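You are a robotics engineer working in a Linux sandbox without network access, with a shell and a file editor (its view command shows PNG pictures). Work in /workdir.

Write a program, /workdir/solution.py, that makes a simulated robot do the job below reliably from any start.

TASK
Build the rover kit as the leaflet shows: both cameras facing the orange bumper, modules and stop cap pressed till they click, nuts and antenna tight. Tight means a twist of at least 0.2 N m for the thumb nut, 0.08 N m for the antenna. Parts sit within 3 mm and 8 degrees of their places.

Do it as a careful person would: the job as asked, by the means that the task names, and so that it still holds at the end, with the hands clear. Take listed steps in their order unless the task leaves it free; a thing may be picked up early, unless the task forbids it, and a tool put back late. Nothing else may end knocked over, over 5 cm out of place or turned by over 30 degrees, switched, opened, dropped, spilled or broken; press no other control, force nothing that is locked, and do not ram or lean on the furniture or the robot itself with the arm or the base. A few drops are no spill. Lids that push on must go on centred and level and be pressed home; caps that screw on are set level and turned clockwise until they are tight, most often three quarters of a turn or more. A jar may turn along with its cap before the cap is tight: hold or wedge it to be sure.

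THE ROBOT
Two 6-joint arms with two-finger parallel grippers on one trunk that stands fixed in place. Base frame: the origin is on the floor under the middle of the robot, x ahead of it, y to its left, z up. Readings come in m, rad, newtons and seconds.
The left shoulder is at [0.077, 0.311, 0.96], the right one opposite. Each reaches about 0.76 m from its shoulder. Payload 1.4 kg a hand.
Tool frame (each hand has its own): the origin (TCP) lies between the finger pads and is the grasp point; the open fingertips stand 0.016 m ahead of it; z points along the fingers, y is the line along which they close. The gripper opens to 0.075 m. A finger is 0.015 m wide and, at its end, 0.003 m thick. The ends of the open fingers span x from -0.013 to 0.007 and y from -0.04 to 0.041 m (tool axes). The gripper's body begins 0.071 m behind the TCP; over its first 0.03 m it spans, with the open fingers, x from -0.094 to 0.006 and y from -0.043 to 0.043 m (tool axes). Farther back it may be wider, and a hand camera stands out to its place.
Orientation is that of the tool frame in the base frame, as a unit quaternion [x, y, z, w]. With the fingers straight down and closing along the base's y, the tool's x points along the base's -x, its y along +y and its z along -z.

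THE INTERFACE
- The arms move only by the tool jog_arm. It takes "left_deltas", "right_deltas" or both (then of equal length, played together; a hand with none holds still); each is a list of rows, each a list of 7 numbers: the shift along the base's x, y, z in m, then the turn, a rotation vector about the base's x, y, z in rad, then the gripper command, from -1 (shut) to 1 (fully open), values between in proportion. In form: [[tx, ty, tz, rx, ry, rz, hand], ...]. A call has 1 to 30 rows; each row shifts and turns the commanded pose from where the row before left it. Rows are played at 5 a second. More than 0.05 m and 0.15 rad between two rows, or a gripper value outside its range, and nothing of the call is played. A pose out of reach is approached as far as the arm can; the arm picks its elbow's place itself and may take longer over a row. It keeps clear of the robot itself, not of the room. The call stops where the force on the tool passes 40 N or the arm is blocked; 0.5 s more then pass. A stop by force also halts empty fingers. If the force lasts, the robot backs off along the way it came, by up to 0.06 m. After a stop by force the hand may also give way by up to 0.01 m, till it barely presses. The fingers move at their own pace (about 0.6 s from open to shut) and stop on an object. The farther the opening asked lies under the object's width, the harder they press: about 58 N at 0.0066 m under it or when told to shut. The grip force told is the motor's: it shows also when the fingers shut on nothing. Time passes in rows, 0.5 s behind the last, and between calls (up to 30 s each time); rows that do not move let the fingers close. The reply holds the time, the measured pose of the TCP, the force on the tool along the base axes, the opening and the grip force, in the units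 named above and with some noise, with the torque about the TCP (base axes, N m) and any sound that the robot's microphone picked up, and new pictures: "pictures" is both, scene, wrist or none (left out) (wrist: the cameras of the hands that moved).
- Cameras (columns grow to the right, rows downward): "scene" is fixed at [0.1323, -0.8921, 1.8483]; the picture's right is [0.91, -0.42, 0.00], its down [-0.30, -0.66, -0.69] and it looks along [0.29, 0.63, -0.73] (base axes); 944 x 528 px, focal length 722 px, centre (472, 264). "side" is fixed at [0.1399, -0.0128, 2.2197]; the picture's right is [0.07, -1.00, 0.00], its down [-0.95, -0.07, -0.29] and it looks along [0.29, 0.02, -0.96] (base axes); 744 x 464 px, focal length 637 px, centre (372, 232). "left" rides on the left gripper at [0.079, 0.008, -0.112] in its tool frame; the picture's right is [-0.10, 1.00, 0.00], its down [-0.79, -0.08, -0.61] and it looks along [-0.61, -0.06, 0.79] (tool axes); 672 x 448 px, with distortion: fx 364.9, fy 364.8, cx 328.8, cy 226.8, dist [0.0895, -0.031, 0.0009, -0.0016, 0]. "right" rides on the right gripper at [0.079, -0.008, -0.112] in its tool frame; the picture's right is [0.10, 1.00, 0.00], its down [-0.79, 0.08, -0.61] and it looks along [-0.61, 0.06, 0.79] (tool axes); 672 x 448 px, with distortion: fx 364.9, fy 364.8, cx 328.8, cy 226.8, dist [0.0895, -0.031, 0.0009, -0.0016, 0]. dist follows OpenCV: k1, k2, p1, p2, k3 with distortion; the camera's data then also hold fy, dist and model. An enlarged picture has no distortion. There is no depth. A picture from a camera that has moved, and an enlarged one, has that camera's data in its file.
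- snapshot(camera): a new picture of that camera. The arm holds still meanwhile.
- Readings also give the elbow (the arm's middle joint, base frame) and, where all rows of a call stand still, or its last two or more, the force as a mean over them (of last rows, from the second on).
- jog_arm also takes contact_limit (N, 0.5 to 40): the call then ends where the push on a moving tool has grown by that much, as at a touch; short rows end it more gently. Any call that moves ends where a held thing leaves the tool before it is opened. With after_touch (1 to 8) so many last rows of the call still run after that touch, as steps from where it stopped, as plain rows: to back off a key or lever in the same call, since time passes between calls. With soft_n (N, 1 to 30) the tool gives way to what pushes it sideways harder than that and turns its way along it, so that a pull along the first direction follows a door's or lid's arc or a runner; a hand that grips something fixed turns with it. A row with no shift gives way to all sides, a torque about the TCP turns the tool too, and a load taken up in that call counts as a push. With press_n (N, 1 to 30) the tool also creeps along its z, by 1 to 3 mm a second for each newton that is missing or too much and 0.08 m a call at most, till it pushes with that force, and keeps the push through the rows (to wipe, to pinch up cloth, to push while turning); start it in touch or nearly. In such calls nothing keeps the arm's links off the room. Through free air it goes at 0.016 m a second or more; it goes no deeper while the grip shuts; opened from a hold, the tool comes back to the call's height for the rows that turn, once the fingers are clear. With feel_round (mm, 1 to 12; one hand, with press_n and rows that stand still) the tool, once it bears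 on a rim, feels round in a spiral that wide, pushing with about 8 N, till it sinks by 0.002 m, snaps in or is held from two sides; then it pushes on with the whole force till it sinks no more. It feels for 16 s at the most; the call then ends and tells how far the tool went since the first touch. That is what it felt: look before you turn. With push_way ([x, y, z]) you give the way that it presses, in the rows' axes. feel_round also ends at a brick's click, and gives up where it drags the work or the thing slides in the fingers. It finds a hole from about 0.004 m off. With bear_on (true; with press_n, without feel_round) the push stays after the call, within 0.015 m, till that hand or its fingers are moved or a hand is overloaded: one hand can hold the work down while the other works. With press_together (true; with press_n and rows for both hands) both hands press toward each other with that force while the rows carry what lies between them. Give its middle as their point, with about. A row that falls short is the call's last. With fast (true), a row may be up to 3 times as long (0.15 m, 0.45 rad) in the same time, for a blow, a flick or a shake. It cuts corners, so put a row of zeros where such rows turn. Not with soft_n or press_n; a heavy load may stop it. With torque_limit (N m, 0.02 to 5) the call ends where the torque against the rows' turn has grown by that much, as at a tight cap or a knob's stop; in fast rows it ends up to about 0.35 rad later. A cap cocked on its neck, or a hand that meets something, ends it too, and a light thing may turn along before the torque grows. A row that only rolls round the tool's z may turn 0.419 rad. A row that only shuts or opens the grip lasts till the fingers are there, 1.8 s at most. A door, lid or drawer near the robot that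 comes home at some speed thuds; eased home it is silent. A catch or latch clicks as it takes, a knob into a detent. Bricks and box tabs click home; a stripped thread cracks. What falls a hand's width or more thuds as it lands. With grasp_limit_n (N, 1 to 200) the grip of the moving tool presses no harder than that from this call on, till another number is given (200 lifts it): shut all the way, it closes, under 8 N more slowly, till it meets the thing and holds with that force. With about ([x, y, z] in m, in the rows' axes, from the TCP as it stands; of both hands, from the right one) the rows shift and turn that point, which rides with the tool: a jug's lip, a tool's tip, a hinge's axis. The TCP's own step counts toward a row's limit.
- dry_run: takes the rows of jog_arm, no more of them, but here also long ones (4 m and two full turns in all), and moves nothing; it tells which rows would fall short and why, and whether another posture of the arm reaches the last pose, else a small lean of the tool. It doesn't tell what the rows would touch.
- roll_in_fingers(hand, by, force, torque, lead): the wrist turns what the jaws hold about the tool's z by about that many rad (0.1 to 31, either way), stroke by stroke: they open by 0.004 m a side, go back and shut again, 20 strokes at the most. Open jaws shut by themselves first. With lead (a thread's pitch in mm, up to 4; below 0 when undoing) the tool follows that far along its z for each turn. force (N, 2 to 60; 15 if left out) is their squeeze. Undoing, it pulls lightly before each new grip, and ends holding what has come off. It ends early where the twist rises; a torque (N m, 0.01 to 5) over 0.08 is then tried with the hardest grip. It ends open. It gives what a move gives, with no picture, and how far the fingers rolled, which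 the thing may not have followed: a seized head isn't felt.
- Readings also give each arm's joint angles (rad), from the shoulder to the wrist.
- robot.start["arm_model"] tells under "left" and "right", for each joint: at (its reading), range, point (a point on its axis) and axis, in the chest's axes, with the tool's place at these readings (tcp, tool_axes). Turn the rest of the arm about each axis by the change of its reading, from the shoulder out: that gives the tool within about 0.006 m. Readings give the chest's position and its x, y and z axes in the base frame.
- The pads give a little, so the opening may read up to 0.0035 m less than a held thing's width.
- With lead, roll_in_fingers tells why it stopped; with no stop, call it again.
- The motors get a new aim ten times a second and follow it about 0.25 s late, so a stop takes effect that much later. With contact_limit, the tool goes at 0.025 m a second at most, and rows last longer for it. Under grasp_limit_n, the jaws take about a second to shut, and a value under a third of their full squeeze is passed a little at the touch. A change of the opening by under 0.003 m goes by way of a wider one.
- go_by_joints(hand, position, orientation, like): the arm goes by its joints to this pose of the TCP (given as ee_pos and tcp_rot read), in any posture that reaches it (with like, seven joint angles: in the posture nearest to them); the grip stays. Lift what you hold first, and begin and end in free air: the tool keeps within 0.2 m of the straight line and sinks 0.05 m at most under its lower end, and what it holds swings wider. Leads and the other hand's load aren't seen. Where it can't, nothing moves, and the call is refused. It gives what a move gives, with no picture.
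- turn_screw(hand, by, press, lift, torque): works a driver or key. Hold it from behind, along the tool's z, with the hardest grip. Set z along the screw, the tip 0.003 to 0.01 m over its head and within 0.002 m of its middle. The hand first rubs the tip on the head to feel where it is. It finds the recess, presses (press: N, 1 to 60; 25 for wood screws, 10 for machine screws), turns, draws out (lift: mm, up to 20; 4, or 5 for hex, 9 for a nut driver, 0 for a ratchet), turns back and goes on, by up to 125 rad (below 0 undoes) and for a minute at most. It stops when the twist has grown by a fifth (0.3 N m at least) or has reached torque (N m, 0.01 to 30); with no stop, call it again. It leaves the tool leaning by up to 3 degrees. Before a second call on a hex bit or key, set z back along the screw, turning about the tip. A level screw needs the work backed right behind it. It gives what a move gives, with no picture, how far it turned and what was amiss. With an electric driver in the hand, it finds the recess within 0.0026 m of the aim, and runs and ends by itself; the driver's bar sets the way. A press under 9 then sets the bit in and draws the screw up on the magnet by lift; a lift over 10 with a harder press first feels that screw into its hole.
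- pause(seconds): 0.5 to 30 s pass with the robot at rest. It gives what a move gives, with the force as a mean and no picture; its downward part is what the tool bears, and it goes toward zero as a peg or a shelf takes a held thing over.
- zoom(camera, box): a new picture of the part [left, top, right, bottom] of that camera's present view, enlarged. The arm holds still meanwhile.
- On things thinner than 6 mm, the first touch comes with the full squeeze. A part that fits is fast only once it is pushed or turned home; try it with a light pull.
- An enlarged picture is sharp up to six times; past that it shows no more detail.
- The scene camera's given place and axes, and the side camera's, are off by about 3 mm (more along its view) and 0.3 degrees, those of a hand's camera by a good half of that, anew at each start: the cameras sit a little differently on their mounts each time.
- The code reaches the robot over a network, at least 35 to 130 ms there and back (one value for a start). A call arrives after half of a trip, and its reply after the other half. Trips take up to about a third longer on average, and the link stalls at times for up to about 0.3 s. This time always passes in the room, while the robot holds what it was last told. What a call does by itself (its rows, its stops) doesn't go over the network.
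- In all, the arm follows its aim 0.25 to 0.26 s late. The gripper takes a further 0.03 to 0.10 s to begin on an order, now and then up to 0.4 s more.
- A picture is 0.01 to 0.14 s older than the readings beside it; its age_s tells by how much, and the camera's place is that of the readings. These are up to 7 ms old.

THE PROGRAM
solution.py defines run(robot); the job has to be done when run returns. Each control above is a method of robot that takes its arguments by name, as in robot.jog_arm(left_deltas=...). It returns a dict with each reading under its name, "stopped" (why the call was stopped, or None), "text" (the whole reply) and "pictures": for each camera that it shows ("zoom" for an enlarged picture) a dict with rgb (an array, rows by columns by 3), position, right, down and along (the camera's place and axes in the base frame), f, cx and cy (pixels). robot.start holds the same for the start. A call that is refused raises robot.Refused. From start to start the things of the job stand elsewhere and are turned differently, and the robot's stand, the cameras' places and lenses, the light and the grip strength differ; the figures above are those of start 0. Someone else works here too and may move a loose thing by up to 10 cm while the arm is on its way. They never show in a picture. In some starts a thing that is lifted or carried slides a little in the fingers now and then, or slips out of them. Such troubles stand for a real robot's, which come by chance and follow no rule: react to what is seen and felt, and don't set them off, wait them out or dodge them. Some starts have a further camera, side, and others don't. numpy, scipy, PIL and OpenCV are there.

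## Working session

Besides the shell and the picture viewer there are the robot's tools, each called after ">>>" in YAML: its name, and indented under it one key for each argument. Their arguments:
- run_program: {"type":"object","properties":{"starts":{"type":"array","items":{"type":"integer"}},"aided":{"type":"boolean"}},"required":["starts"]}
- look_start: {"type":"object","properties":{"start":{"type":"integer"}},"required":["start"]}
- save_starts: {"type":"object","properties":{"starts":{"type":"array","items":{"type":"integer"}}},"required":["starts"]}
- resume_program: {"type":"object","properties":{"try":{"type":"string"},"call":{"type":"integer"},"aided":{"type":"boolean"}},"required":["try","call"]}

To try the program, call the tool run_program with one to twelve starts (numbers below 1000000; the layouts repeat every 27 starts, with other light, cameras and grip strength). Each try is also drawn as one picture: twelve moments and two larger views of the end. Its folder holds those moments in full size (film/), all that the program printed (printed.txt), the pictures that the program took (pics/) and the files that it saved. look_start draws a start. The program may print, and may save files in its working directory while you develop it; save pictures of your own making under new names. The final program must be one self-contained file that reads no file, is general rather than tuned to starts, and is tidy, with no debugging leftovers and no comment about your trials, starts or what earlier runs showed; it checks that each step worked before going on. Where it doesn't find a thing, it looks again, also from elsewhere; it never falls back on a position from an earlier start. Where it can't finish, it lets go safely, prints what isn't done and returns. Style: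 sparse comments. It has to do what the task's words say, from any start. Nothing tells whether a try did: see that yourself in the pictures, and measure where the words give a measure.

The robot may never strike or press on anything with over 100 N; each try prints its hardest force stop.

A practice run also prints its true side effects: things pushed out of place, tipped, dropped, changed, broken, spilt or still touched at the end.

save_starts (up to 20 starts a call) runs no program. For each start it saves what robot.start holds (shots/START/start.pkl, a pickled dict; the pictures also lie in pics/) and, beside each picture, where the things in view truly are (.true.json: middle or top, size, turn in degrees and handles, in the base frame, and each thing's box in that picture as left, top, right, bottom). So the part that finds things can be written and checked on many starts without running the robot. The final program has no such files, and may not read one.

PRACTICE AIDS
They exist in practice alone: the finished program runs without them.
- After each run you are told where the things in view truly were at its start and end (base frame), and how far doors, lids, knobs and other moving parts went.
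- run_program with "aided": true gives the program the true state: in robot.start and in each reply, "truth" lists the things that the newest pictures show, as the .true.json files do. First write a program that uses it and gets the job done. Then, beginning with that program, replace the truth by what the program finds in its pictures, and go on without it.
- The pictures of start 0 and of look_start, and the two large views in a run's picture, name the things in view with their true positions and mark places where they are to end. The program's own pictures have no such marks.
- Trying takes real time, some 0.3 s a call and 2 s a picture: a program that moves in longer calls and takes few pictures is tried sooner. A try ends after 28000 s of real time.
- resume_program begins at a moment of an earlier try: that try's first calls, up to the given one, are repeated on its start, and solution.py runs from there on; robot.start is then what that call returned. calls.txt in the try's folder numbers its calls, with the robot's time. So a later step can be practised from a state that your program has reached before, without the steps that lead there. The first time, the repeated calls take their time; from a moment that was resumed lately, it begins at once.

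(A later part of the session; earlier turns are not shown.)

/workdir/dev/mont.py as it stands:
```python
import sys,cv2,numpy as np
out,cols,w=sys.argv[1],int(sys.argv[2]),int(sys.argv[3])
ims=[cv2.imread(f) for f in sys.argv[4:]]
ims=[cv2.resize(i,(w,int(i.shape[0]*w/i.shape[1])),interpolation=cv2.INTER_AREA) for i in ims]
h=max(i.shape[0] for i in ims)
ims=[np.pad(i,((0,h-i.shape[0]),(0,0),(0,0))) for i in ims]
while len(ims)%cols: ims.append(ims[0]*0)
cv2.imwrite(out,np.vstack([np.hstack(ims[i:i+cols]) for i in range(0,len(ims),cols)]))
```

>>> run_program:
  starts: [0,5,8,2]

```text
start 0: the program ran to its end; ended at 130 s after 94 calls; force stops 0; side effects: rv lidar is still touched; rv antenna is still touched; picture: runs/018_start0/film.png
truly, at the start (base frame, m): rover base middle [0.635, 0.035, 0.82], turned -88.0 degrees; short spacer middle [0.468, 0.217, 0.766], turned -91.0 degrees; long spacer middle [0.466, 0.083, 0.773], turned -91.0 degrees; short spacer middle [0.467, 0.173, 0.766], turned -91.0 degrees; long spacer middle [0.465, 0.038, 0.773], turned -91.0 degrees; short spacer middle [0.466, 0.128, 0.766], turned -91.0 degrees; long spacer middle [0.464, -0.007, 0.773], turned -91.0 degrees; plywood deck middle [0.694, 0.268, 0.764], turned -87.0 degrees; top deck middle [0.677, -0.204, 0.767], turned -89.0 degrees; rover battery middle [0.482, 0.305, 0.753], turned -94.0 degrees; rover computer middle [0.611, 0.434, 0.753], turned -78.0 degrees; camera mast middle [0.462, -0.105, 0.799], turned -91.0 degrees; motor driver middle [0.517, 0.421, 0.752], turned -72.0 degrees; stereo camera middle [0.451, -0.23, 0.753], turned -113.0 degrees; thumb nut middle [0.466, -0.328, 0.748], turned 163.0 degrees; thumb nut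 middle [0.514, -0.376, 0.748], turned -170.0 degrees
truly, at the end (base frame, m): rover base middle [0.635, 0.035, 0.82], turned -87.0 degrees; short spacer middle [0.463, 0.216, 0.766], turned -105.0 degrees; long spacer middle [0.428, 0.086, 0.773], turned -105.0 degrees; short spacer middle [0.451, 0.173, 0.766], turned -105.0 degrees; long spacer middle [0.416, 0.043, 0.773], turned -105.0 degrees; short spacer middle [0.439, 0.13, 0.766], turned -105.0 degrees; long spacer middle [0.403, 0.0, 0.773], turned -102.0 degrees; plywood deck middle [0.694, 0.268, 0.764], turned -87.0 degrees; top deck middle [0.51, -0.065, 0.795], turned -110.0 degrees; rover battery middle [0.482, 0.305, 0.753], turned -94.0 degrees; rover computer middle [0.611, 0.434, 0.753], turned -78.0 degrees; camera mast middle [0.378, -0.095, 0.799], turned -106.0 degrees; motor driver middle [0.517, 0.421, 0.752], turned -72.0 degrees; stereo camera middle [0.451, -0.23, 0.753], turned -113.0 degrees; thumb nut middle [0.466, -0.328, 0.748], turned 163.0 degrees; thumb nut middle [0.514, -0.376, 0.748], turned -170.0 degrees
"solution.py", line 1967, in f
    try: rig.install(n)
         ~~~~~~~~~~~^^^
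  File "solution.py", line 1819, in install
    self.find(part, apply(part.T, part.model.middle) * (1, 1, 0) + BENCH * UP)
    ~~~~~~~~~^^^^^^^^^^^^^^^^^^^^^^^^^^^^^^^^^^^^^^^^^^^^^^^^^^^^^^^^^^^^^^^^^
  File "solution.py", line 1882, in g
    r=f(self,*a,**k)
  File "solution.py", line 1381, in find
    if near is not None and self.confirm(part, 'scene', [self.picture('scene', near, 0.45)], near, reach):
                            ~~~~~~~~~~~~^^^^^^^^^^^^^^^^^^^^^^^^^^^^^^^^^^^^^^^^^^^^^^^^^^^^^^^^^^^^^^^^^
  File "solution.py", line 1882, in g
    r=f(self,*a,**k)
  File "solution.py", line 1356, in confirm
    for _, T in candidates(views, part.name, 8):
                ~~~~~~~~~~^^^^^^^^^^^^^^^^^^^^^
  File "solution.py", line 707, in candidates
    height, long, wide, foot = LOOKS[name][3:]
                               ~~~~~^^^^^^
KeyError: 'antenna'

94/126 wall {'jog_arm': 110, 'zoom': 94} cpu 46

start 5: the program ran to its end; ended at 40 s after 34 calls; force stops 0; side effects: none; picture: runs/018_start5/film.png
truly, at the start (base frame, m): rover base middle [0.652, 0.033, 0.82], turned -84.0 degrees; short spacer middle [0.454, 0.219, 0.766], turned -85.0 degrees; long spacer middle [0.467, 0.084, 0.773], turned -85.0 degrees; short spacer middle [0.458, 0.174, 0.766], turned -85.0 degrees; long spacer middle [0.471, 0.04, 0.773], turned -85.0 degrees; short spacer middle [0.462, 0.129, 0.766], turned -85.0 degrees; long spacer middle [0.475, -0.005, 0.773], turned -85.0 degrees; plywood deck middle [0.666, 0.253, 0.764], turned -87.0 degrees; top deck middle [0.669, -0.191, 0.767], turned -95.0 degrees; rover battery middle [0.525, 0.328, 0.753], turned -82.0 degrees; rover computer middle [0.736, 0.42, 0.753], turned -112.0 degrees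; camera mast middle [0.484, -0.103, 0.799], turned -85.0 degrees; motor driver middle [0.521, 0.434, 0.752], turned -79.0 degrees; stereo camera middle [0.443, -0.212, 0.753], turned -101.0 degrees; thumb nut middle [0.478, -0.358, 0.748], turned 164.0 degrees; thumb nut middle [0.53, -0.32, 0.748], turned 173.0 degrees
truly, at the end (base frame, m): rover base middle [0.652, 0.033, 0.82], turned -84.0 degrees; short spacer middle [0.454, 0.219, 0.766], turned -85.0 degrees; long spacer middle [0.467, 0.084, 0.773], turned -85.0 degrees; short spacer middle [0.458, 0.174, 0.766], turned -85.0 degrees; long spacer middle [0.471, 0.04, 0.773], turned -85.0 degrees; short spacer middle [0.462, 0.129, 0.766], turned -85.0 degrees; long spacer middle [0.475, -0.005, 0.773], turned -85.0 degrees; plywood deck middle [0.666, 0.253, 0.764], turned -87.0 degrees; top deck middle [0.669, -0.191, 0.767], turned -95.0 degrees; rover battery middle [0.525, 0.328, 0.753], turned -82.0 degrees; rover computer middle [0.736, 0.42, 0.753], turned -112.0 degrees; camera mast middle [0.484, -0.103, 0.799], turned -85.0 degrees; motor driver middle [0.521, 0.434, 0.752], turned -79.0 degrees; thumb nut middle [0.478, -0.358, 0.748], turned 164.0 degrees; thumb nut middle [0.53, -0.32, 0.748], turned 173.0 degrees; thumb nut middle [0.55, -0.371, 0.748], turned 170.0 degrees
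1:0.81/39
22/7   confirm nut scene True at 533 -323 740 yaw -90 | v22:0.82/61
23/7   confirm nut scene True at 481 -360 740 yaw -90 | v23:0.82/61
24/7   confirm nut scene True at 552 -372 740 yaw -90 | v24:0.82/63
25/22     l move n 13 err -0.6 -0.8 -0.7 -0.1 0.0 0.2 w 74.9
27/27     l move n 13 err 0.7 0.1 -0.1 -0.2 -0.2 0.1 w 74.9
28/27   calibrate left v26 base 0.73/260 plywo 0.75/250 top d 0.68/41 rack 0.71/132 short 0.84/35 short 0.86/36 short 0.86/37 long  0.75/46 batte 0.82/71 drive 0.87/51
28/27   calibrate left v28 base 0.74/449 top d 0.76/89 rack 0.37/79 long  0.75/30 long  0.74/43 long  0.69/35 anten 0.86/47 mast 0.70/54 stere 0.63/50 lidar 0.72/38
28/27   offsets [ 0.1  0.2 -0.3  1.2  0.4  2.9]
29/32     r move n 13 err 1.0 0.6 0.5 0.2 0.1 -0.4 w 74.9
31/36     r move n 9 err 2.0 1.8 0.1 -0.1 -0.3 -0.2 w 74.9
33/40     r move n 4 err -3.8 -0.7 -7.0 -0.3 0.7 0.1 w 74.9
34/40 FAILED the parts are not to be made out from the hand
34/40 wall {'jog_arm': 23, 'zoom': 57} cpu 24

start 8: the program ran to its end; ended at 130 s after 88 calls; force stops 0; side effects: rv lidar is still touched; rv mast is still touched; picture: runs/018_start8/film.png
truly, at the start (base frame, m): rover base middle [0.637, 0.044, 0.82], turned -96.0 degrees; short spacer middle [0.48, 0.236, 0.766], turned -89.0 degrees; long spacer middle [0.481, 0.101, 0.773], turned -89.0 degrees; short spacer middle [0.481, 0.191, 0.766], turned -89.0 degrees; long spacer middle [0.482, 0.056, 0.773], turned -89.0 degrees; short spacer middle [0.481, 0.146, 0.766], turned -89.0 degrees; long spacer middle [0.482, 0.011, 0.773], turned -89.0 degrees; plywood deck middle [0.7, 0.274, 0.764], turned -90.0 degrees; top deck middle [0.687, -0.208, 0.767], turned -90.0 degrees; rover battery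 middle [0.499, 0.324, 0.753], turned -88.0 degrees; rover computer middle [0.626, 0.429, 0.753], turned -98.0 degrees; camera mast middle [0.483, -0.087, 0.799], turned -89.0 degrees; motor driver middle [0.533, 0.416, 0.752], turned -119.0 degrees; stereo camera middle [0.472, -0.177, 0.753], turned -76.0 degrees; thumb nut middle [0.504, -0.403, 0.748], turned 175.0 degrees; thumb nut middle [0.443, -0.26, 0.748], turned 178.0 degrees
truly, at the end (base frame, m): rover base middle [0.644, 0.042, 0.82], turned -90.0 degrees; short spacer middle [0.473, 0.236, 0.766], turned -105.0 degrees; long spacer middle [0.441, 0.105, 0.773], turned -104.0 degrees; short spacer middle [0.462, 0.193, 0.766], turned -104.0 degrees; long spacer middle [0.43, 0.062, 0.773], turned -104.0 degrees; short spacer middle [0.452, 0.149, 0.766], turned -104.0 degrees; long spacer middle [0.419, 0.018, 0.773], turned -103.0 degrees; plywood deck middle [0.7, 0.274, 0.764], turned -90.0 degrees; top deck middle [0.529, -0.055, 0.812], turned -117.0 degrees; rover battery middle [0.499, 0.324, 0.753], turned -88.0 degrees; rover computer middle [0.626, 0.429, 0.753], turned -98.0 degrees; camera mast middle [0.403, -0.072, 0.8], turned -103.0 degrees; motor driver middle [0.533, 0.416, 0.752], turned -119.0 degrees; stereo camera middle [0.472, -0.177, 0.753], turned -76.0 degrees; thumb nut middle [0.504, -0.403, 0.748], turned 175.0 degrees; thumb nut middle [0.443, -0.26, 0.748], turned 178.0 degrees
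"solution.py", line 1967, in f
    try: rig.install(n)
         ~~~~~~~~~~~^^^
  File "solution.py", line 1819, in install
    self.find(part, apply(part.T, part.model.middle) * (1, 1, 0) + BENCH * UP)
    ~~~~~~~~~^^^^^^^^^^^^^^^^^^^^^^^^^^^^^^^^^^^^^^^^^^^^^^^^^^^^^^^^^^^^^^^^^
  File "solution.py", line 1882, in g
    r=f(self,*a,**k)
  File "solution.py", line 1381, in find
    if near is not None and self.confirm(part, 'scene', [self.picture('scene', near, 0.45)], near, reach):
                            ~~~~~~~~~~~~^^^^^^^^^^^^^^^^^^^^^^^^^^^^^^^^^^^^^^^^^^^^^^^^^^^^^^^^^^^^^^^^^
  File "solution.py", line 1882, in g
    r=f(self,*a,**k)
  File "solution.py", line 1356, in confirm
    for _, T in candidates(views, part.name, 8):
                ~~~~~~~~~~^^^^^^^^^^^^^^^^^^^^^
  File "solution.py", line 707, in candidates
    height, long, wide, foot = LOOKS[name][3:]
                               ~~~~~^^^^^^
KeyError: 'antenna'

88/126 wall {'jog_arm': 121, 'zoom': 81} cpu 45

start 2: the program ran to its end; ended at 153 s after 98 calls; force stops 0; side effects: rv lidar is still touched; rv mast is still touched; picture: runs/018_start2/film.png
truly, at the start (base frame, m): rover base middle [0.663, 0.039, 0.82], turned -79.0 degrees; short spacer middle [0.452, 0.189, 0.766], turned -83.0 degrees; long spacer middle [0.468, 0.055, 0.773], turned -83.0 degrees; short spacer middle [0.458, 0.144, 0.766], turned -83.0 degrees; long spacer middle [0.473, 0.01, 0.773], turned -83.0 degrees; short spacer middle [0.463, 0.099, 0.766], turned -83.0 degrees; long spacer middle [0.478, -0.035, 0.773], turned -83.0 degrees; plywood deck middle [0.69, 0.27, 0.764], turned -89.0 degrees; top deck middle [0.668, -0.188, 0.767], turned -90.0 degrees; rover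 battery middle [0.529, 0.343, 0.753], turned -96.0 degrees; rover computer middle [0.677, 0.437, 0.753], turned -85.0 degrees; camera mast middle [0.489, -0.132, 0.799], turned -83.0 degrees; motor driver middle [0.45, 0.29, 0.752], turned -52.0 degrees; stereo camera middle [0.47, -0.253, 0.753], turned -85.0 degrees; thumb nut middle [0.494, -0.381, 0.748], turned -162.0 degrees; thumb nut middle [0.443, -0.328, 0.748], turned -175.0 degrees
truly, at the end (base frame, m): rover base middle [0.663, 0.039, 0.82], turned -79.0 degrees; short spacer middle [0.446, 0.187, 0.766], turned -100.0 degrees; long spacer middle [0.424, 0.054, 0.773], turned -100.0 degrees; short spacer middle [0.439, 0.143, 0.766], turned -100.0 degrees; long spacer middle [0.416, 0.01, 0.773], turned -100.0 degrees; short spacer middle [0.431, 0.098, 0.766], turned -100.0 degrees; long spacer middle [0.407, -0.035, 0.773], turned -97.0 degrees; plywood deck middle [0.69, 0.27, 0.764], turned -89.0 degrees; top deck middle [0.519, -0.093, 0.756], turned -110.0 degrees; rover battery middle [0.529, 0.343, 0.753], turned -96.0 degrees; rover computer middle [0.677, 0.437, 0.753], turned -85.0 degrees; camera mast middle [0.398, -0.13, 0.8], turned -100.0 degrees; motor driver middle [0.45, 0.29, 0.752], turned -52.0 degrees; stereo camera middle [0.47, -0.253, 0.753], turned -85.0 degrees; thumb nut middle [0.494, -0.381, 0.748], turned -162.0 degrees; thumb nut middle [0.443, -0.328, 0.748], turned -175.0 degrees
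"solution.py", line 1967, in f
    try: rig.install(n)
         ~~~~~~~~~~~^^^
  File "solution.py", line 1819, in install
    self.find(part, apply(part.T, part.model.middle) * (1, 1, 0) + BENCH * UP)
    ~~~~~~~~~^^^^^^^^^^^^^^^^^^^^^^^^^^^^^^^^^^^^^^^^^^^^^^^^^^^^^^^^^^^^^^^^^
  File "solution.py", line 1882, in g
    r=f(self,*a,**k)
  File "solution.py", line 1381, in find
    if near is not None and self.confirm(part, 'scene', [self.picture('scene', near, 0.45)], near, reach):
                            ~~~~~~~~~~~~^^^^^^^^^^^^^^^^^^^^^^^^^^^^^^^^^^^^^^^^^^^^^^^^^^^^^^^^^^^^^^^^^
  File "solution.py", line 1882, in g
    r=f(self,*a,**k)
  File "solution.py", line 1356, in confirm
    for _, T in candidates(views, part.name, 8):
                ~~~~~~~~~~^^^^^^^^^^^^^^^^^^^^^
  File "solution.py", line 707, in candidates
    height, long, wide, foot = LOOKS[name][3:]
                               ~~~~~^^^^^^
KeyError: 'antenna'

98/151 wall {'jog_arm': 141, 'zoom': 93} cpu 56
```

```bash
cd /workdir; grep -v -E "PART|confirm|calibrate" runs/018_start0/printed.txt | cut -c1-190 | sed -n 8,110p
```

```text
34/39   offsets [-0.3  0.2 -0.6  1.2  0.2  5. ]
34/39 > FIND
35/44     r move n 14 err 0.1 1.7 2.0 0.1 0.0 0.2 w 75.0
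37/44 ==== checkpoint stop cap
37/44 PLAN stop cap 1.00 right tilt 44 head 12 0.4s
38/48     r move n 8 err -2.0 0.1 -0.4 0.1 0.4 -0.0 w 44.2
39/48   track v[39] x1 base 0.78/24 stere 0.30/18 stop  0.69/84 | moved -0.2 0.6 0.0 0.0 -0.0 -0.0
40/50     r move n 2 err -0.1 -0.2 0.1 0.2 0.1 0.1 w 44.2
41/51     r move n 3 err -0.9 -0.4 -0.4 0.3 -0.2 0.1 w 44.2
42/52     r grip w 28.0 57.7
43/53     r move n 4 err 1.2 0.6 1.8 -0.0 -0.1 -0.0 w 28.0
44/57     l move n 10 err 0.1 -0.6 -0.6 -0.1 -0.0 -0.1 w 75.1
45/60     r move n 8 err 0.1 0.6 0.4 -0.1 -0.3 0.2 w 28.0
47/60   track v[46, 47] x1 base 0.79/44 stop  0.71/121 | moved 0.6 -0.6 0.4 -0.2 -0.5 0.0 | off 1.0 0.0 28.1 -0.3 -0.8 0.3
48/62     r move n 3 err 1.8 -0.1 -0.6 -0.3 -0.3 -0.0 w 28.0
50/62   track v[49, 50] x1 base 0.80/40 stop  0.72/119 | moved -0.7 0.1 0.1 -0.1 0.2 0.0 | off 1.2 -0.1 12.8 -0.4 -0.2 0.0
51/64     r move n 1 err 1.4 -0.1 2.7 0.1 -0.0 -0.3 w 28.0
52/64     r move n 1 err -0.5 -1.1 -1.2 -0.2 0.0 0.0 w 28.0
53/68     r move n 14 err -3.3 -0.4 -6.1 0.1 0.8 0.0 push [ 0.   0.  -1.4] F [-4.5, 0.2, 2.2] w 28.0
54/69     r move n 3 err -0.3 -0.1 0.5 0.0 0.5 -0.0 push [ 0  0 -2] F [4.6, 0.7, 1.8] w 28.0
55/70     r move n 3 err -1.4 0.3 -0.0 0.0 0.4 -0.0 push [ 0.   0.  -3.5] F [1.7, 0.0, 3.3] w 28.0
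56/71     r move n 3 err -1.8 0.6 -2.0 0.1 0.8 0.1 push [ 0  0 -6] F [-4.0, 0.4, 7.5] w 28.0
57/72     r move n 2 err 2.8 0.4 1.9 0.1 -0.7 0.0 push [ 0.   0.  -0.4] F [-9.6, -0.7, 3.3] w 28.0
58/74     r grip w 45.8 0.1
59/75     r move n 4 err -0.1 -0.3 -0.4 -0.1 0.2 -0.1 w 45.8
61/75   track v[60, 61] x1 base 0.80/44 stop  0.75/159 | moved 2.8 0.4 3.3 -0.1 -0.8 -0.0 | off 0.0 0.1 1.2 -0.0 0.0 -0.0
61/75 > TAP
62/78     r move n 2 err -0.3 -0.5 -1.1 0.1 0.1 0.0 w 8.2
63/79     r move n 3 err -1.0 -0.2 2.0 -0.0 -0.2 0.1 w 8.2
64/80     r move n 4 err 0.1 0.3 1.6 -0.0 0.1 -0.1 push [ 0.  0. -2.] F [-6.8, -0.5, 4.8] w 8.2
65/81     r move n 2 err 1.2 0.7 2.1 0.1 -0.1 -0.1 push [0 0 0] F [-3.0, 0.0, 0.1] w 8.2
66/82     r move n 4 err 0.2 0.8 -1.5 0.1 -0.1 0.0 w 8.2
67/82   track v[67] x1 stop  0.79/84 | moved 0.8 -0.2 0.5 0.1 -0.4 -0.1 | off -0.3 -0.0 1.7 0.1 -0.4 -0.0
67/82 ==== checkpoint lidar
67/82 PLAN lidar 0.99 right tilt 44 head 7 0.2s
68/86     r move n 8 err 0.3 -0.4 1.2 -0.1 -0.2 -0.2 w 68.2
69/86   track v[69] x1 lidar 0.70/174 | moved 0.1 0.3 0.0 -0.0 -0.0 -0.0
70/88     r move n 3 err -0.9 0.5 -1.2 0.1 0.2 -0.1 w 68.2
71/89     r move n 3 err -2.2 0.4 -2.0 0.1 0.5 0.0 w 68.2
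72/90     r move n 1 err 2.5 -0.7 2.2 -0.0 -0.4 -0.1 w 68.2
73/91     r move n 1 err -0.6 -0.0 -0.9 0.2 0.2 -0.1 w 68.2
74/92     r grip w 53.2 58.4
75/94     r move n 4 err 0.1 0.2 -2.4 -0.1 0.1 0.2 w 53.2
76/96     r move n 8 err -0.1 0.5 -0.8 -0.1 0.5 -0.2 w 53.2
78/96   track v[77, 78] x1 lidar 0.74/256 | moved -0.9 0.6 -0.5 -0.1 0.1 0.1 | off -1.5 1.1 29.7 -0.2 0.6 -0.0
79/99     r move n 3 err -0.4 1.2 -0.4 -0.1 0.1 0.1 w 53.2
81/99   track v[80, 81] x1 lidar 0.73/251 | moved -0.3 -0.3 1.3 -0.0 -0.1 -0.1 | off -0.8 0.9 17.9 -0.1 0.0 0.0
82/100     r move n 1 err 0.6 0.3 0.7 0.1 -0.3 -0.0 w 53.2
83/104     r move n 15 err -5.4 -0.9 -6.6 -0.1 1.2 0.1 push [ 0.   0.  -1.4] F [1.8, 0.0, -1.4] w 53.2
84/105     r move n 3 err -1.8 -0.4 0.0 -0.0 0.1 0.2 push [ 0  0 -2] F [0.9, 0.4, 1.9] w 53.2
85/106     r move n 3 err -2.2 -0.6 -1.1 0.0 0.3 -0.1 push [ 0.   0.  -3.5] F [-0.4, 0.0, 1.4] w 53.2
86/107     r move n 2 err 0.5 -0.0 1.0 -0.0 -0.4 0.1 push [ 0.   0.  -0.4] F [3.5, 0.2, -0.9] w 53.2
87/108     r grip w 71.1 0.0
88/109     r move n 4 err 0.6 0.6 2.2 0.1 -0.4 0.1 w 71.1
90/109   track v[89, 90] x3 lidar 0.66/310 | moved 0.4 0.3 1.4 -0.3 -0.3 -0.0 | off -0.2 -0.1 0.3 -0.3 0.0 -0.5
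90/109 ==== checkpoint antenna
90/109 PLAN antenna 0.73 right tilt 62 head -19 1.2s
91/118     l move n 15 err 0.5 1.2 2.1 -0.0 -0.1 0.2 w 75.1
91/118     route right 0.018 4 4.6s
92/126     r move n 17 err -0.2 4.1 6.9 0.8 -1.2 -0.3 w 49.5
93/126   track v[93] x3 base 0.22/450 top d 0.22/109 rack 0.06/109 long  0.16/72 anten 0.25/104 mast 0.18/85 drive 0.04/22 lidar 0.06/58 | moved 0.0 0.0 0.0 0.0 0.0 0.0
the antenna is not where it was
93/126 > FIND
94/126 CRASH Traceback (most recent call last):
  File "solution.py", line 1812, in install
    self.mount(part, seat, entry)
    ~~~~~~~~~~^^^^^^^^^^^^^^^^^^^
  File "solution.py", line 1712, in mount
    hand = self.holder(part) or self.fetch(part, seat.T, entry + 0.008)
                                ~~~~~~~~~~^^^^^^^^^^^^^^^^^^^^^^^^^^^^^
  File "solution.py", line 1627, in fetch
    self.pick(hand, part, G, width)
    ~~~~~~~~~^^^^^^^^^^^^^^^^^^^^^^
  File "solution.py", line 1455, in pick
    raise Lost(f'the {part.name} is not where it was')
<run_path>.Lost: the antenna is not where it was

During handling of the above exception, another exception occurred:

Traceback (most recent call last):
  File "solution.py", line 1958, in script
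    DBG['seat']=None; f(rig)
                      ~^^^^^
  File "solution.py", line 1967, in f
    try: rig.install(n)
         ~~~~~~~~~~~^^^
  File "solution.py", line 1819, in install
    self.find(part, apply(part.T, part.model.middle) * (1, 1, 0) + BENCH * UP)
    ~~~~~~~~~^^^^^^^^^^^^^^^^^^^^^^^^^^^^^^^^^^^^^^^^^^^^^^^^^^^^^^^^^^^^^^^^^
  File "solution.py", line 1882, in g
    r=f(self,*a,**k)
  File "solution.py", line 1381, in find
  File "solution.py", line 1882, in g
    r=f(self,*a,**k)
  File "solution.py", line 707, in candidates
    height, long, wide, foot = LOOKS[name][3:]
                               ~~~~~^^^^^^
KeyError: 'antenna'

94/126 wall {'jog_arm': 110, 'zoom': 94} cpu 46
```

View /workdir/runs/018_start0/film.png

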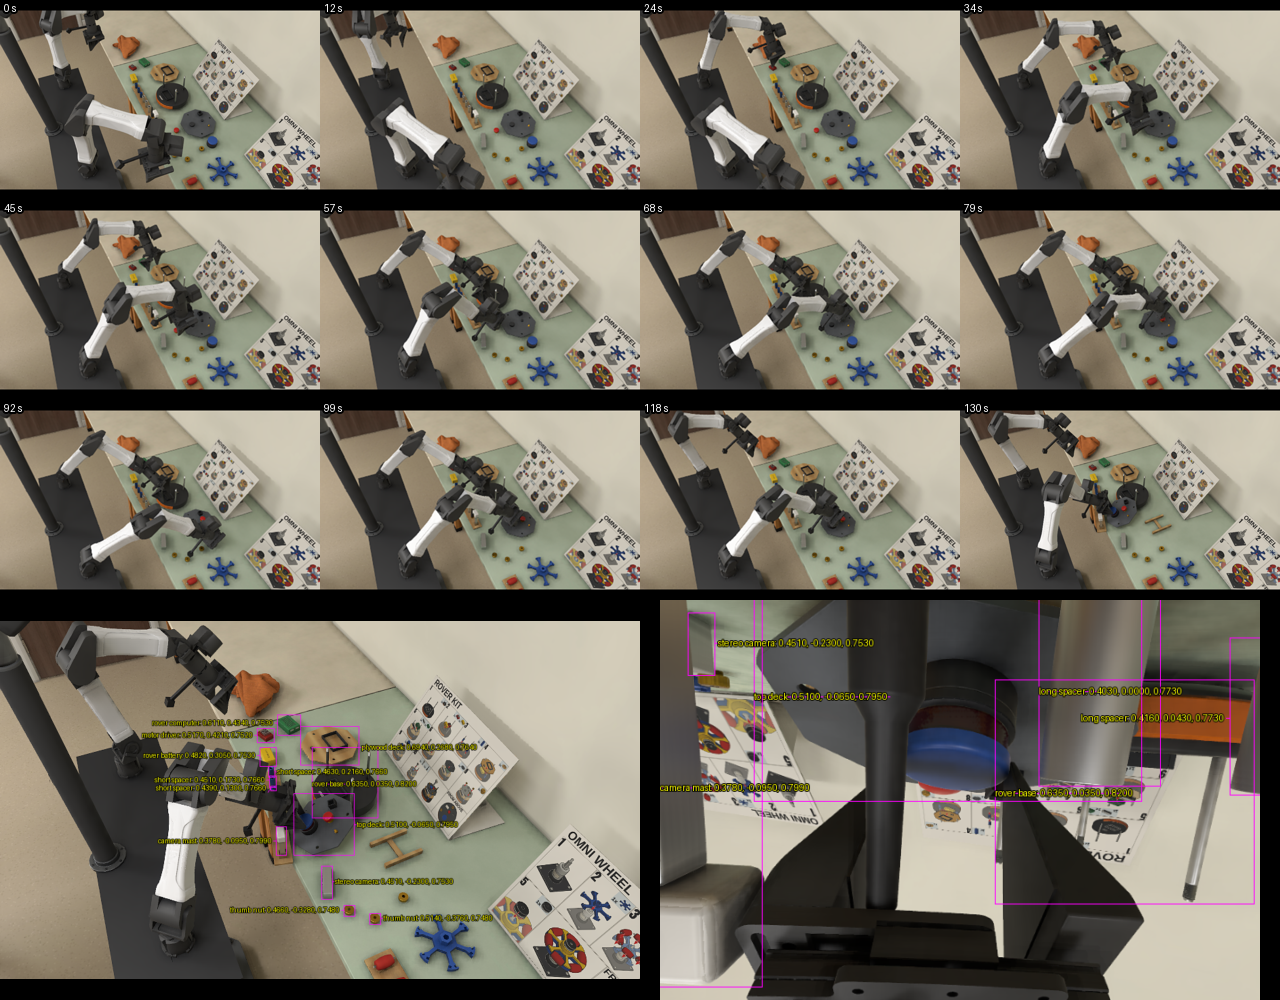

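```bash
cd /workdir; head -c 600 runs/018_start0/calls.txt; echo; grep -n -i -E "snap|click|pop|heard" runs/018_start*/calls.txt runs/018_start*/printed.txt | cut -c1-200| head -20; for s in 0 5 8 2; do echo == $s; grep -E "confirm|calibrate|offsets|FIND|FAILED" runs/018_start$s/printed.txt | grep -E "False|base scene|top deck s|calibr|FIND|right|left" | cut -c1-250; done; ls runs/018_start5/pics | tail; for s in 8 2; do echo == $s; sed -n '/checkpoint stop cap/,/checkpoint antenna/p' runs/018_start$s/printed.txt | grep -E "push|track|TAP|DRAG|PLAN"| cut -c1-170; done
```

```text
1 3.4 s jog_arm
2 6.5 s jog_arm
3 6.6 s zoom
4 6.7 s zoom
5 6.8 s zoom
6 7.1 s zoom
7 8.4 s zoom
8 9.2 s zoom
9 10.2 s zoom
10 11.0 s zoom
11 11.6 s zoom
12 12.3 s zoom
13 12.7 s zoom
14 13.1 s zoom
15 13.6 s zoom
16 14.0 s zoom
17 14.5 s zoom
18 14.9 s zoom
19 15.4 s zoom
20 16.3 s zoom
21 17.1 s zoom
22 18.2 s zoom
23 18.9 s zoom
24 19.4 s zoom
25 19.9 s zoom
26 20.5 s zoom
27 24.3 s jog_arm
28 24.5 s zoom
29 29.2 s jog_arm
30 29.3 s zoom
31 33.9 s jog_arm
32 34.0 s zoom
33 39.1 s jog_arm
34 39.2 s zoom
35 43.9 s jog_arm
36 44.0 s zoom
37 44.5 s zoom
38 47.7 s jog_arm
39 47.8 s zoom
40 49.9 
== 0
6/6   confirm base scene True at 642 36 740 yaw -88 | v6:0.75/732 v6:0.58/746 v6:0.65/729
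8/6   confirm top deck scene True at 682 -205 756 yaw -89 | v8:0.67/481
19/6   confirm driver scene False at 2000 0 0 yaw 0 | v12:0.32/92 v13:0.32/78 v14:0.15/94 v15:0.21/76 v16:0.39/96 v17:0.29/76 v18:0.42/95 v19:0.45/30
30/29   calibrate left v28 base 0.66/289 plywo 0.78/222 top d 0.56/46 rack 0.57/126 short 0.84/36 short 0.84/37 short 0.85/39 long  0.70/46 compu 0.77/71 batte 0.81/82
30/29   calibrate left v30 base 0.71/474 top d 0.73/127 rack 0.68/132 long  0.73/42 long  0.75/36 long  0.75/29 anten 0.83/40 mast 0.64/44 lidar 0.72/26
34/39   calibrate right v32 base 0.70/333 top d 0.75/159 rack 0.76/70 anten 0.84/35 mast 0.64/80 stere 0.73/64 lidar 0.87/67 stop  0.83/39 nut 0.80/37 nut 0.81/31
34/39   calibrate right v34 base 0.75/399 plywo 0.76/130 top d 0.85/31 rack 0.67/100 anten 0.85/39 mast 0.79/53
34/39 > FIND
37/44   confirm driver right True at 598 -18 740 yaw -40 | v37:0.65/31
93/126 > FIND
== 5
6/7   confirm base scene True at 658 26 740 yaw -84 | v6:0.73/724 v6:0.57/712 v6:0.73/723
8/7   confirm top deck scene True at 673 -196 756 yaw -95 | v8:0.72/418
28/27   calibrate left v26 base 0.73/260 plywo 0.75/250 top d 0.68/41 rack 0.71/132 short 0.84/35 short 0.86/36 short 0.86/37 long  0.75/46 batte 0.82/71 drive 0.87/51
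28/27   calibrate left v28 base 0.74/449 top d 0.76/89 rack 0.37/79 long  0.75/30 long  0.74/43 long  0.69/35 anten 0.86/47 mast 0.70/54 stere 0.63/50 lidar 0.72/38
== 8
6/6   confirm base scene True at 636 41 740 yaw -96 | v6:0.72/726 v6:0.54/727 v6:0.73/727
8/6   confirm top deck scene True at 686 -210 756 yaw -90 | v8:0.65/420
24/26   calibrate left v22 base 0.72/291 plywo 0.75/218 top d 0.59/35 rack 0.65/147 short 0.83/37 short 0.85/35 short 0.86/37 long  0.71/46 long  0.71/29 compu 0.77/64 batte 0.81/91 drive 0.87/53
24/26   calibrate left v24 base 0.72/480 top d 0.68/122 rack 0.73/138 long  0.80/32 long  0.73/33 long  0.78/31 anten 0.83/43 mast 0.64/58 stere 0.56/27 lidar 0.84/27
28/35   calibrate right v26 base 0.61/239 plywo 0.77/26 top d 0.65/171 rack 0.47/90 anten 0.84/39 mast 0.73/81 stere 0.68/152 lidar 0.84/35 stop  0.85/37 nut 0.78/36 nut 0.84/30
28/35   calibrate right v28 base 0.73/507 plywo 0.71/131 top d 0.71/78 rack 0.54/90 long  0.74/38 long  0.77/39 compu 0.86/32 batte 0.80/33
87/126 > FIND
== 2
6/7   confirm base scene True at 667 35 740 yaw -79 | v6:0.62/703 v6:0.77/701 v6:0.62/691 v6:0.62/704
8/7   confirm top deck scene True at 670 -193 756 yaw -90 | v8:0.68/428
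26/28   calibrate left v24 base 0.72/265 plywo 0.77/222 top d 0.69/40 rack 0.61/104 short 0.85/39 short 0.85/38 short 0.85/38 long  0.77/35 compu 0.78/30 batte 0.81/72 drive 0.86/36
26/28   calibrate left v26 base 0.75/455 top d 0.75/102 rack 0.38/86 long  0.64/50 long  0.65/38 long  0.67/28 anten 0.82/44 mast 0.70/50 lidar 0.76/36
30/36   calibrate right v28 base 0.67/258 top d 0.74/188 rack 0.64/113 long  0.72/27 anten 0.86/72 mast 0.67/84 stere 0.70/150 lidar 0.87/39 stop  0.83/42 nut 0.84/31 nut 0.82/34
30/36   calibrate right v30 base 0.75/511 plywo 0.79/112 top d 0.68/92 rack 0.72/41 short 0.81/32 compu 0.78/27 batte 0.83/42
97/151 > FIND
029_zoom.json
029_zoom.png
032_zoom.json
032_zoom.png
034_zoom.json
034_zoom.png
037_zoom.json
037_zoom.png
039_zoom.json
039_zoom.png
== 8
28/35 PLAN stop cap 1.00 right tilt 44 head 29 0.2s
30/39   track v[30] x1 base 0.81/80 stop  0.74/83 | moved 0.1 0.8 0.0 0.0 0.0 -0.0
38/50   track v[37, 38] x1 base 0.80/48 stop  0.69/133 | moved -0.9 0.8 -0.7 -0.2 -1.1 -0.0 | off -2.8 2.5 28.2 -0.4 -1.2 0.4
41/53   track v[40, 41] x1 base 0.81/48 stop  0.69/133 | moved -0.4 -0.5 0.9 -0.1 0.1 -0.2 | off 0.2 0.3 14.9 -0.2 -0.2 -0.1
42/58     r move n 17 err -2.0 -0.1 -5.5 0.0 1.1 0.0 push [ 0.   0.  -1.4] F [-11.1, -0.4, 3.0] w 27.8
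43/59     r move n 3 err -0.5 -0.5 1.4 0.0 0.1 -0.1 push [ 0  0 -2] F [6.5, 0.7, 1.5] w 27.8
44/60     r move n 3 err 0.0 -0.7 -0.1 -0.1 -0.0 -0.1 push [ 0.   0.  -3.5] F [-2.3, 0.6, 3.4] w 27.8
45/61     r move n 3 err -0.6 -0.8 -0.8 -0.2 0.4 -0.1 push [ 0  0 -6] F [-2.2, 0.5, 5.5] w 27.8
46/62     r move n 2 err 2.6 0.6 2.9 0.2 -0.5 -0.0 push [ 0.   0.  -0.4] F [10.4, 1.9, 0.0] w 27.8
50/65   track v[49, 50] x1 base 0.82/48 stop  0.73/159 | moved 2.0 0.7 2.1 0.1 -0.5 0.0 | off 0.1 0.1 1.3 -0.1 -0.1 0.3
50/65 > TAP
53/70     r move n 4 err 1.7 0.9 3.2 0.1 -0.7 0.2 push [ 0.  0. -2.] F [5.0, -0.4, 1.1] w 8.2
54/71     r move n 4 err 1.3 0.5 1.6 0.2 -0.3 -0.1 push [ 0  0 -4] F [-1.4, -1.0, 5.0] w 8.2
55/74     r move n 4 err 10.5 1.7 9.8 0.4 -3.7 0.1 push [ 0  0 -7] F [1.5, 0.6, -1.4] w 8.2
56/74     r move n 2 err -3.1 -0.6 -3.7 -0.2 1.1 -0.0 push [0 0 0] F [-0.8, 0.0, 0.4] w 8.2
58/76   track v[58] x1 stop  0.72/83 | moved -0.1 -0.2 0.1 0.1 -0.1 -0.1 | off -0.1 -0.1 1.4 -0.0 -0.2 0.3
58/76 PLAN lidar 1.00 right tilt 44 head 20 0.3s
60/80   track v[60] x3 lidar 0.65/172 | moved -0.2 -0.1 0.0 -0.0 -0.0 0.0
72/95   track v[71, 72] x1 base 0.82/47 lidar 0.69/252 | moved -0.6 1.1 -1.0 -0.0 0.1 0.1 | off -2.7 2.6 27.7 0.4 1.3 0.1
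75/97   track v[74, 75] x3 base 0.82/47 top d 0.46/267 lidar 0.59/255 | moved -0.3 -0.2 -0.8 -0.1 0.0 -0.1 | off -2.0 -0.1 17.7 0.2 1.3 -0.1
78/104     r move n 14 err -5.4 -0.6 -8.0 -0.1 2.4 0.1 push [ 0.   0.  -1.4] F [-5.7, -1.0, 0.6] w 53.1
79/106     r move n 3 err -2.2 -0.9 -1.5 -0.2 1.7 0.0 push [ 0  0 -2] F [-8.0, -0.9, 2.8] w 53.1
80/107     r move n 2 err 1.0 0.5 0.9 0.0 0.7 -0.0 push [ 0.   0.  -0.4] F [-1.5, 0.2, 1.2] w 53.1
84/110   track v[83, 84] x3 base 0.83/46 lidar 0.61/308 | moved 0.6 0.6 1.7 0.2 -1.3 0.0 | off -0.3 -0.0 0.1 -0.0 0.4 -0.2
== 2
30/36 PLAN stop cap 1.00 right tilt 44 head 9 0.3s
32/41   track v[32] x1 base 0.75/16 stop  0.70/63 | moved -0.3 0.1 0.0 0.0 -0.0 -0.0
42/55   track v[41, 42] x1 stop  0.71/121 | moved -0.4 -1.7 0.1 -0.2 -0.9 -0.0 | off -1.6 -2.4 26.9 -0.3 -0.9 -0.2
45/58   track v[44, 45] x1 stop  0.73/122 | moved -0.2 0.2 0.4 -0.1 0.0 0.0 | off -0.7 -0.3 14.6 -0.3 0.2 -0.2
46/62     r move n 17 err -2.3 -1.1 -6.0 0.1 0.7 0.1 push [ 0.   0.  -1.4] F [-8.4, -1.4, 3.0] w 27.9
47/63     r move n 3 err 0.0 0.0 0.1 -0.2 0.2 0.1 push [ 0  0 -2] F [1.5, 0.3, 2.9] w 27.9
48/64     r move n 3 err -0.2 -0.1 -0.4 -0.1 -0.1 0.0 push [ 0.   0.  -3.5] F [2.5, 0.6, 4.0] w 27.9
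49/66     r move n 3 err -0.6 -0.2 -1.5 -0.1 0.4 0.0 push [ 0  0 -6] F [1.3, 1.1, 5.5] w 27.9
50/67     r move n 2 err 3.3 0.4 3.2 0.2 -0.2 0.2 push [ 0.   0.  -0.4] F [8.2, 2.0, 0.1] w 27.9
54/70   track v[53, 54] x3 base 0.67/18 stop  0.67/162 | moved 3.4 0.8 2.6 -0.5 -0.4 0.1 | off 0.4 -0.2 1.0 -0.6 -0.0 0.0
54/70 > TAP
57/77     r move n 4 err 0.7 -0.8 1.4 -0.1 -0.2 -0.2 push [ 0.  0. -2.] F [-1.0, 0.0, 3.2] w 8.5
58/78     r move n 4 err 0.6 0.4 0.6 -0.1 -0.1 -0.1 push [ 0  0 -4] F [1.2, 0.3, 5.8] w 8.5
59/80     r move n 4 err 0.2 0.3 -0.5 -0.1 -0.2 -0.1 push [ 0  0 -7] F [1.7, 0.5, 7.1] w 8.5
62/87     r move n 2 err -2.4 -0.5 -2.6 -0.1 0.8 -0.0 push [0 0 0] F [-2.1, 0.2, 1.3] w 8.5
64/88   track v[64] x3 stop  0.55/79 | moved -1.9 0.4 -0.7 0.5 0.5 0.4 | off -0.0 0.0 0.3 -0.1 0.5 0.0
64/88 PLAN lidar 1.00 right tilt 44 head -5 0.2s
66/94   track v[66] x3 lidar 0.68/174 | moved 0.3 -0.7 0.0 -0.0 0.0 -0.0
76/106   track v[75, 76] x1 base 0.46/41 top d 0.37/332 lidar 0.72/255 stop  0.20/76 | moved -0.2 0.4 -0.0 -0.3 -0.2 0.1 | off -0.6 -0.4 30.0 -0.9 1.2 0.4
79/109   track v[78, 79] x1 base 0.50/33 top d 0.38/274 lidar 0.68/260 stop  0.19/76 | moved 0.2 0.1 0.8 0.2 -0.1 0.1 | off 0.5 0.3 18.2 -0.4 1.0 0.3
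80/114     r move n 17 err 0.2 -0.6 1.4 -0.1 0.9 -0.1 push [ 0.   0.  -1.4] F [2.2, 0.6, 0.1] w 52.9
82/114   track v[81, 82] x3 base 0.60/31 top d 0.36/257 lidar 0.67/265 stop  0.21/76 | moved 0.1 0.6 0.5 -0.1 0.1 0.1 | off 0.3 -0.2 11.9 -0.2 1.0 0.7
83/120     r move n 14 err 0.9 -1.9 0.9 -0.3 0.8 -0.2 push [ 0.   0.  -1.7] F [-7.4, -0.7, 1.7] w 52.9
85/120   track v[84, 85] x3 base 0.72/27 top d 0.36/263 lidar 0.68/268 stop  0.24/77 | moved -0.2 1.8 0.9 0.2 -0.2 0.2 | off 1.5 0.1 11.8 -0.1 0.7 0.6
86/127     r move n 14 err -5.6 -2.6 -7.8 -0.5 2.4 -0.1 push [ 0.  0. -2.] F [-7.1, -1.2, 1.3] w 52.9
88/127   track v[87, 88] x3 base 0.65/28 top d 0.34/289 lidar 0.59/267 stop  0.18/65 | moved -0.7 0.8 0.3 -0.1 0.4 0.1 | off -6.9 -1.8 2.4 -0.6 2.7 0.0
89/131     r move n 3 err -1.7 1.0 -0.0 -0.2 1.0 -0.0 push [ 0  0 -2] F [1.0, 0.4, 1.3] w 52.9
90/132     r move n 2 err 0.6 0.3 0.3 -0.0 0.7 0.1 push [ 0.   0.  -0.4] F [-1.7, -0.8, 0.1] w 52.8
94/135   track v[93, 94] x3 base 0.19/34 top d 0.47/270 lidar 0.66/307 | moved -0.1 0.5 1.4 -0.3 -1.4 0.1 | off -1.6 2.5 1.3 -0.4 -0.4 -0.4
```

```bash
cd /tmp; for s in 10 15 0 1 2 4 5 6 7 8 9 11 13 14 16; do [ -f mock_$s.txt ] && echo "$s: $(grep -E 'PLAN|DRAG|RELAY|FAILED|CRASH|ARC|^the |^sim|OUT' mock_$s.txt | sed -E 's/^[0-9]+\/[0-9]+ //; s/PLAN //; s/ tilt [0-9]+ head -?[0-9]+//; s/ [0-9.]+s$//; s/ -?[0-9]+\.\.-?[0-9]+ tilt [0-9]+//; s/left/L/; s/right/R/' | grep -v -E ' (1.00|0.[6-9][0-9]) ' | tr '\n' ';')"; done
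```

```text
10: plywood deck 0.33 L;stereo camera 0.10;> DRAG;computer 0.10;> DRAG;nut 0.10;> RELAY;ARC L 9;ARC R 0;ARC L 5;ARC R 13;ARC L 19;ARC R 15;lidar 0.10;> DRAG;ARC L 9;ARC R 5;FAILED the mast could not be fitted;sim 521.1999999999997 calls 312 pics 185 cpu 379.9555604457855;
15: plywood deck 0.33 L;computer 0.10;> DRAG;nut 0.10;> RELAY;ARC L 11;ARC R 0;ARC L 8;ARC R 13;ARC L 19;ARC R 15;lidar 0.45 R;ARC L 8;ARC R 6;OUT OF REACH L [-0.3  1.2 -1.3  0.9 -0.4  0.4] -0.07162958923225449;sim 531.1999999999998 calls 312 pics 189 cpu 163.49958968162537;
0: plywood deck 0.33 L;computer 0.10;> DRAG;nut 0.10;> RELAY;ARC L 10;ARC R 0;ARC L 7;ARC R 13;ARC L 19;ARC R 16;ARC L 10;ARC R 7;sim 522.6999999999998 calls 311 pics 189 cpu 201.66646313667297;
1: plywood deck 0.33 L;computer 0.10;> DRAG;nut 0.10;> RELAY;ARC L 9;ARC R 0;ARC L 6;ARC R 13;ARC L 19;ARC R 15;ARC L 9;ARC R 7;sim 519.9999999999998 calls 310 pics 189 cpu 146.10651659965515;
2: plywood deck 0.33 L;computer 0.10;> DRAG;nut 0.10;> RELAY;ARC L 9;ARC R 0;ARC L 7;ARC R 13;ARC L 19;ARC R 15;ARC L 10;ARC R 6;FAILED the mast could not be fitted;sim 498.99999999999966 calls 300 pics 181 cpu 205.67807960510254;
4: plywood deck 0.33 L;stereo camera 0.34 R;computer 0.10;> DRAG;nut 0.10;> RELAY;ARC L 9;ARC R 0;ARC L 7;ARC R 13;ARC L 19;ARC R 15;ARC L 10;ARC R 6;sim 516.6999999999997 calls 309 pics 189 cpu 129.25065302848816;
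5: 
6: 
```

```bash
cd /workdir; grep -h ">>" runs/01[0-7]*/printed.txt | cut -c1-260 | sed -E 's/^[0-9]+\/[0-9]+ +//' | sort | uniq -c | sort -rn | head -12; grep -c ">>" runs/018*/printed.txt; grep -n -i heard runs/012_start0/printed.txt | head -3; sed -n '50,58p' runs/018_start8/calls.txt; tail -5 /tmp/mock_10.txt /tmp/mock_2.txt | cut -c1-150; grep -B3 -A3 OUT /tmp/mock_15.txt | cut -c1-150
```

```text
      6 >> jog_arm ['heard: snap']
      2 >> jog_arm [] stopped in row 3 (right hand): the torque grew by the amount asked; the commanded pose is now the measured one
      1 >> jog_arm [] stopped in row 6 (right hand): the torque grew by the amount asked; the commanded pose is now the measured one
      1 >> jog_arm [] stopped in row 22 (right hand): the torque grew by the amount asked; the commanded pose is now the measured one
      1 >> jog_arm [] stopped in row 11 (right hand): the torque grew by the amount asked; the commanded pose is now the measured one
      1 >> jog_arm ['heard: pop']
runs/018_start0/printed.txt:0
runs/018_start2/printed.txt:1
runs/018_start5/printed.txt:0
runs/018_start8/printed.txt:1
34:40/68    >> jog_arm ['heard: snap']
50 64.8 s zoom
51 67.5 s jog_arm
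52 68.7 s jog_arm
53 70.0 s jog_arm
54 71.4 s jog_arm
55 73.5 s jog_arm
56 74.5 s jog_arm
57 75.9 s jog_arm
58 76.0 s zoom
473/489     l grip w 16.0 0
474/495    >> jog_arm [] torque
475/496     l grip w 30.0 0
OUT OF REACH left [-0.3  1.2 -1.3  0.9 -0.4  0.4] -0.07162958923225449
476/497 ==== 21 mast
476/497 PLAN mast 1.00 left tilt 44 head -86 0.2s
481/503     l grip w 14.0 0tail: option used in invalid context -- 5
```

```bash
cd /workdir; ls runs/018_start5/pics | head -50 | tr '\n' ' '; python3 dev/mont.py /tmp/m.png 3 620 runs/018_start0/pics/00[345]_zoom.png runs/018_start0/v0037.jpg runs/018_start5/pics/03[024]_zoom.png runs/018_start2/v0064.jpg runs/018_start2/v0076.jpg 2>&1 | tail -1
```

```text
000_left.json 000_left.png 000_right.json 000_right.png 000_scene.json 000_scene.png 000_side.json 000_side.png 004_zoom.json 004_zoom.png 005_zoom.json 005_zoom.png 006_zoom.json 006_zoom.png 007_zoom.json 007_zoom.png 008_zoom.json 008_zoom.png 009_zoom.json 009_zoom.png 010_zoom.json 010_zoom.png 011_zoom.json 011_zoom.png 012_zoom.json 012_zoom.png 013_zoom.json 013_zoom.png 015_zoom.json 015_zoom.png 016_zoom.json 016_zoom.png 017_zoom.json 017_zoom.png 018_zoom.json 018_zoom.png 019_zoom.json 019_zoom.png 020_zoom.json 020_zoom.png 021_zoom.json 021_zoom.png 022_zoom.json 022_zoom.png 023_zoom.json 023_zoom.png 024_zoom.json 024_zoom.png 025_zoom.json 025_zoom.png 
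```

```bash
cd /workdir; grep -h -B1 -A1 ">>" runs/018*/printed.txt | cut -c1-260; ls runs/018_start5/pics/*.png | tail -8; ls runs/018_start0/pics/*.png | head -8; for s in 10 2; do grep -v "grip w" /tmp/mock_$s.txt | tail -n 12 | cut -c1-150; done; python3 dev/mont.py /tmp/m.png 3 620 runs/018_start0/pics/00[456]_zoom.png runs/018_start0/v0037.jpg $(ls runs/018_start5/pics/*_zoom.png | tail -3) runs/018_start2/v0064.jpg runs/018_start2/v0076.jpg
```

```text
59/80     r move n 4 err 0.2 0.3 -0.5 -0.1 -0.2 -0.1 push [ 0  0 -7] F [1.7, 0.5, 7.1] w 8.5
61/86    >> jog_arm [] stopped in row 10 (right hand): the arm was blocked (hand on something outside); the commanded pose is now the measured one
62/87     r move n 2 err -2.4 -0.5 -2.6 -0.1 0.8 -0.0 push [0 0 0] F [-2.1, 0.2, 1.3] w 8.5
--
54/71     r move n 4 err 1.3 0.5 1.6 0.2 -0.3 -0.1 push [ 0  0 -4] F [-1.4, -1.0, 5.0] w 8.2
55/74    >> jog_arm [] stopped in row 4 (right hand): the arm was blocked (hand on something outside); the commanded pose is now the measured one
55/74     r move n 4 err 10.5 1.7 9.8 0.4 -3.7 0.1 push [ 0  0 -7] F [1.5, 0.6, -1.4] w 8.2
runs/018_start5/pics/024_zoom.png
runs/018_start5/pics/025_zoom.png
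runs/018_start5/pics/027_zoom.png
runs/018_start5/pics/029_zoom.png
runs/018_start5/pics/032_zoom.png
runs/018_start5/pics/034_zoom.png
runs/018_start5/pics/037_zoom.png
runs/018_start5/pics/039_zoom.png
runs/018_start0/pics/000_left.png
runs/018_start0/pics/000_right.png
runs/018_start0/pics/000_scene.png
runs/018_start0/pics/000_side.png
runs/018_start0/pics/004_zoom.png
runs/018_start0/pics/005_zoom.png
runs/018_start0/pics/006_zoom.png
runs/018_start0/pics/007_zoom.png
497/521     route right 0.018 None 9.4s
497/521     route right 0.01 None 10.3s
497/521     route right 0.005 None 10.3s
no clear way for the arm
497/521     route right 0.018 None 10.6s
497/521     route right 0.01 None 10.4s
497/521     route right 0.005 None 9.6s
no clear way for the arm
497/521 FAILED the mast could not be fitted
497/521 wall {'jog_arm': 1, 'zoom': 0} cpu 286
                                                                                                                                                      
sim 521.1999999999997 calls 312 pics 185 cpu 379.9555604457855
481/499     route right 0.018 None 4.7s
481/499     route right 0.01 None 4.5s
481/499     route right 0.005 None 4.0s
no clear way for the arm
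481/499     route right 0.018 None 4.2s
481/499     route right 0.01 None 3.8s
481/499     route right 0.005 None 3.7s
no clear way for the arm
481/499 FAILED the mast could not be fitted
481/499 wall {'jog_arm': 1, 'zoom': 0} cpu 199
                                                                                                                                                      
sim 498.99999999999966 calls 300 pics 181 cpu 205.67807960510254
```

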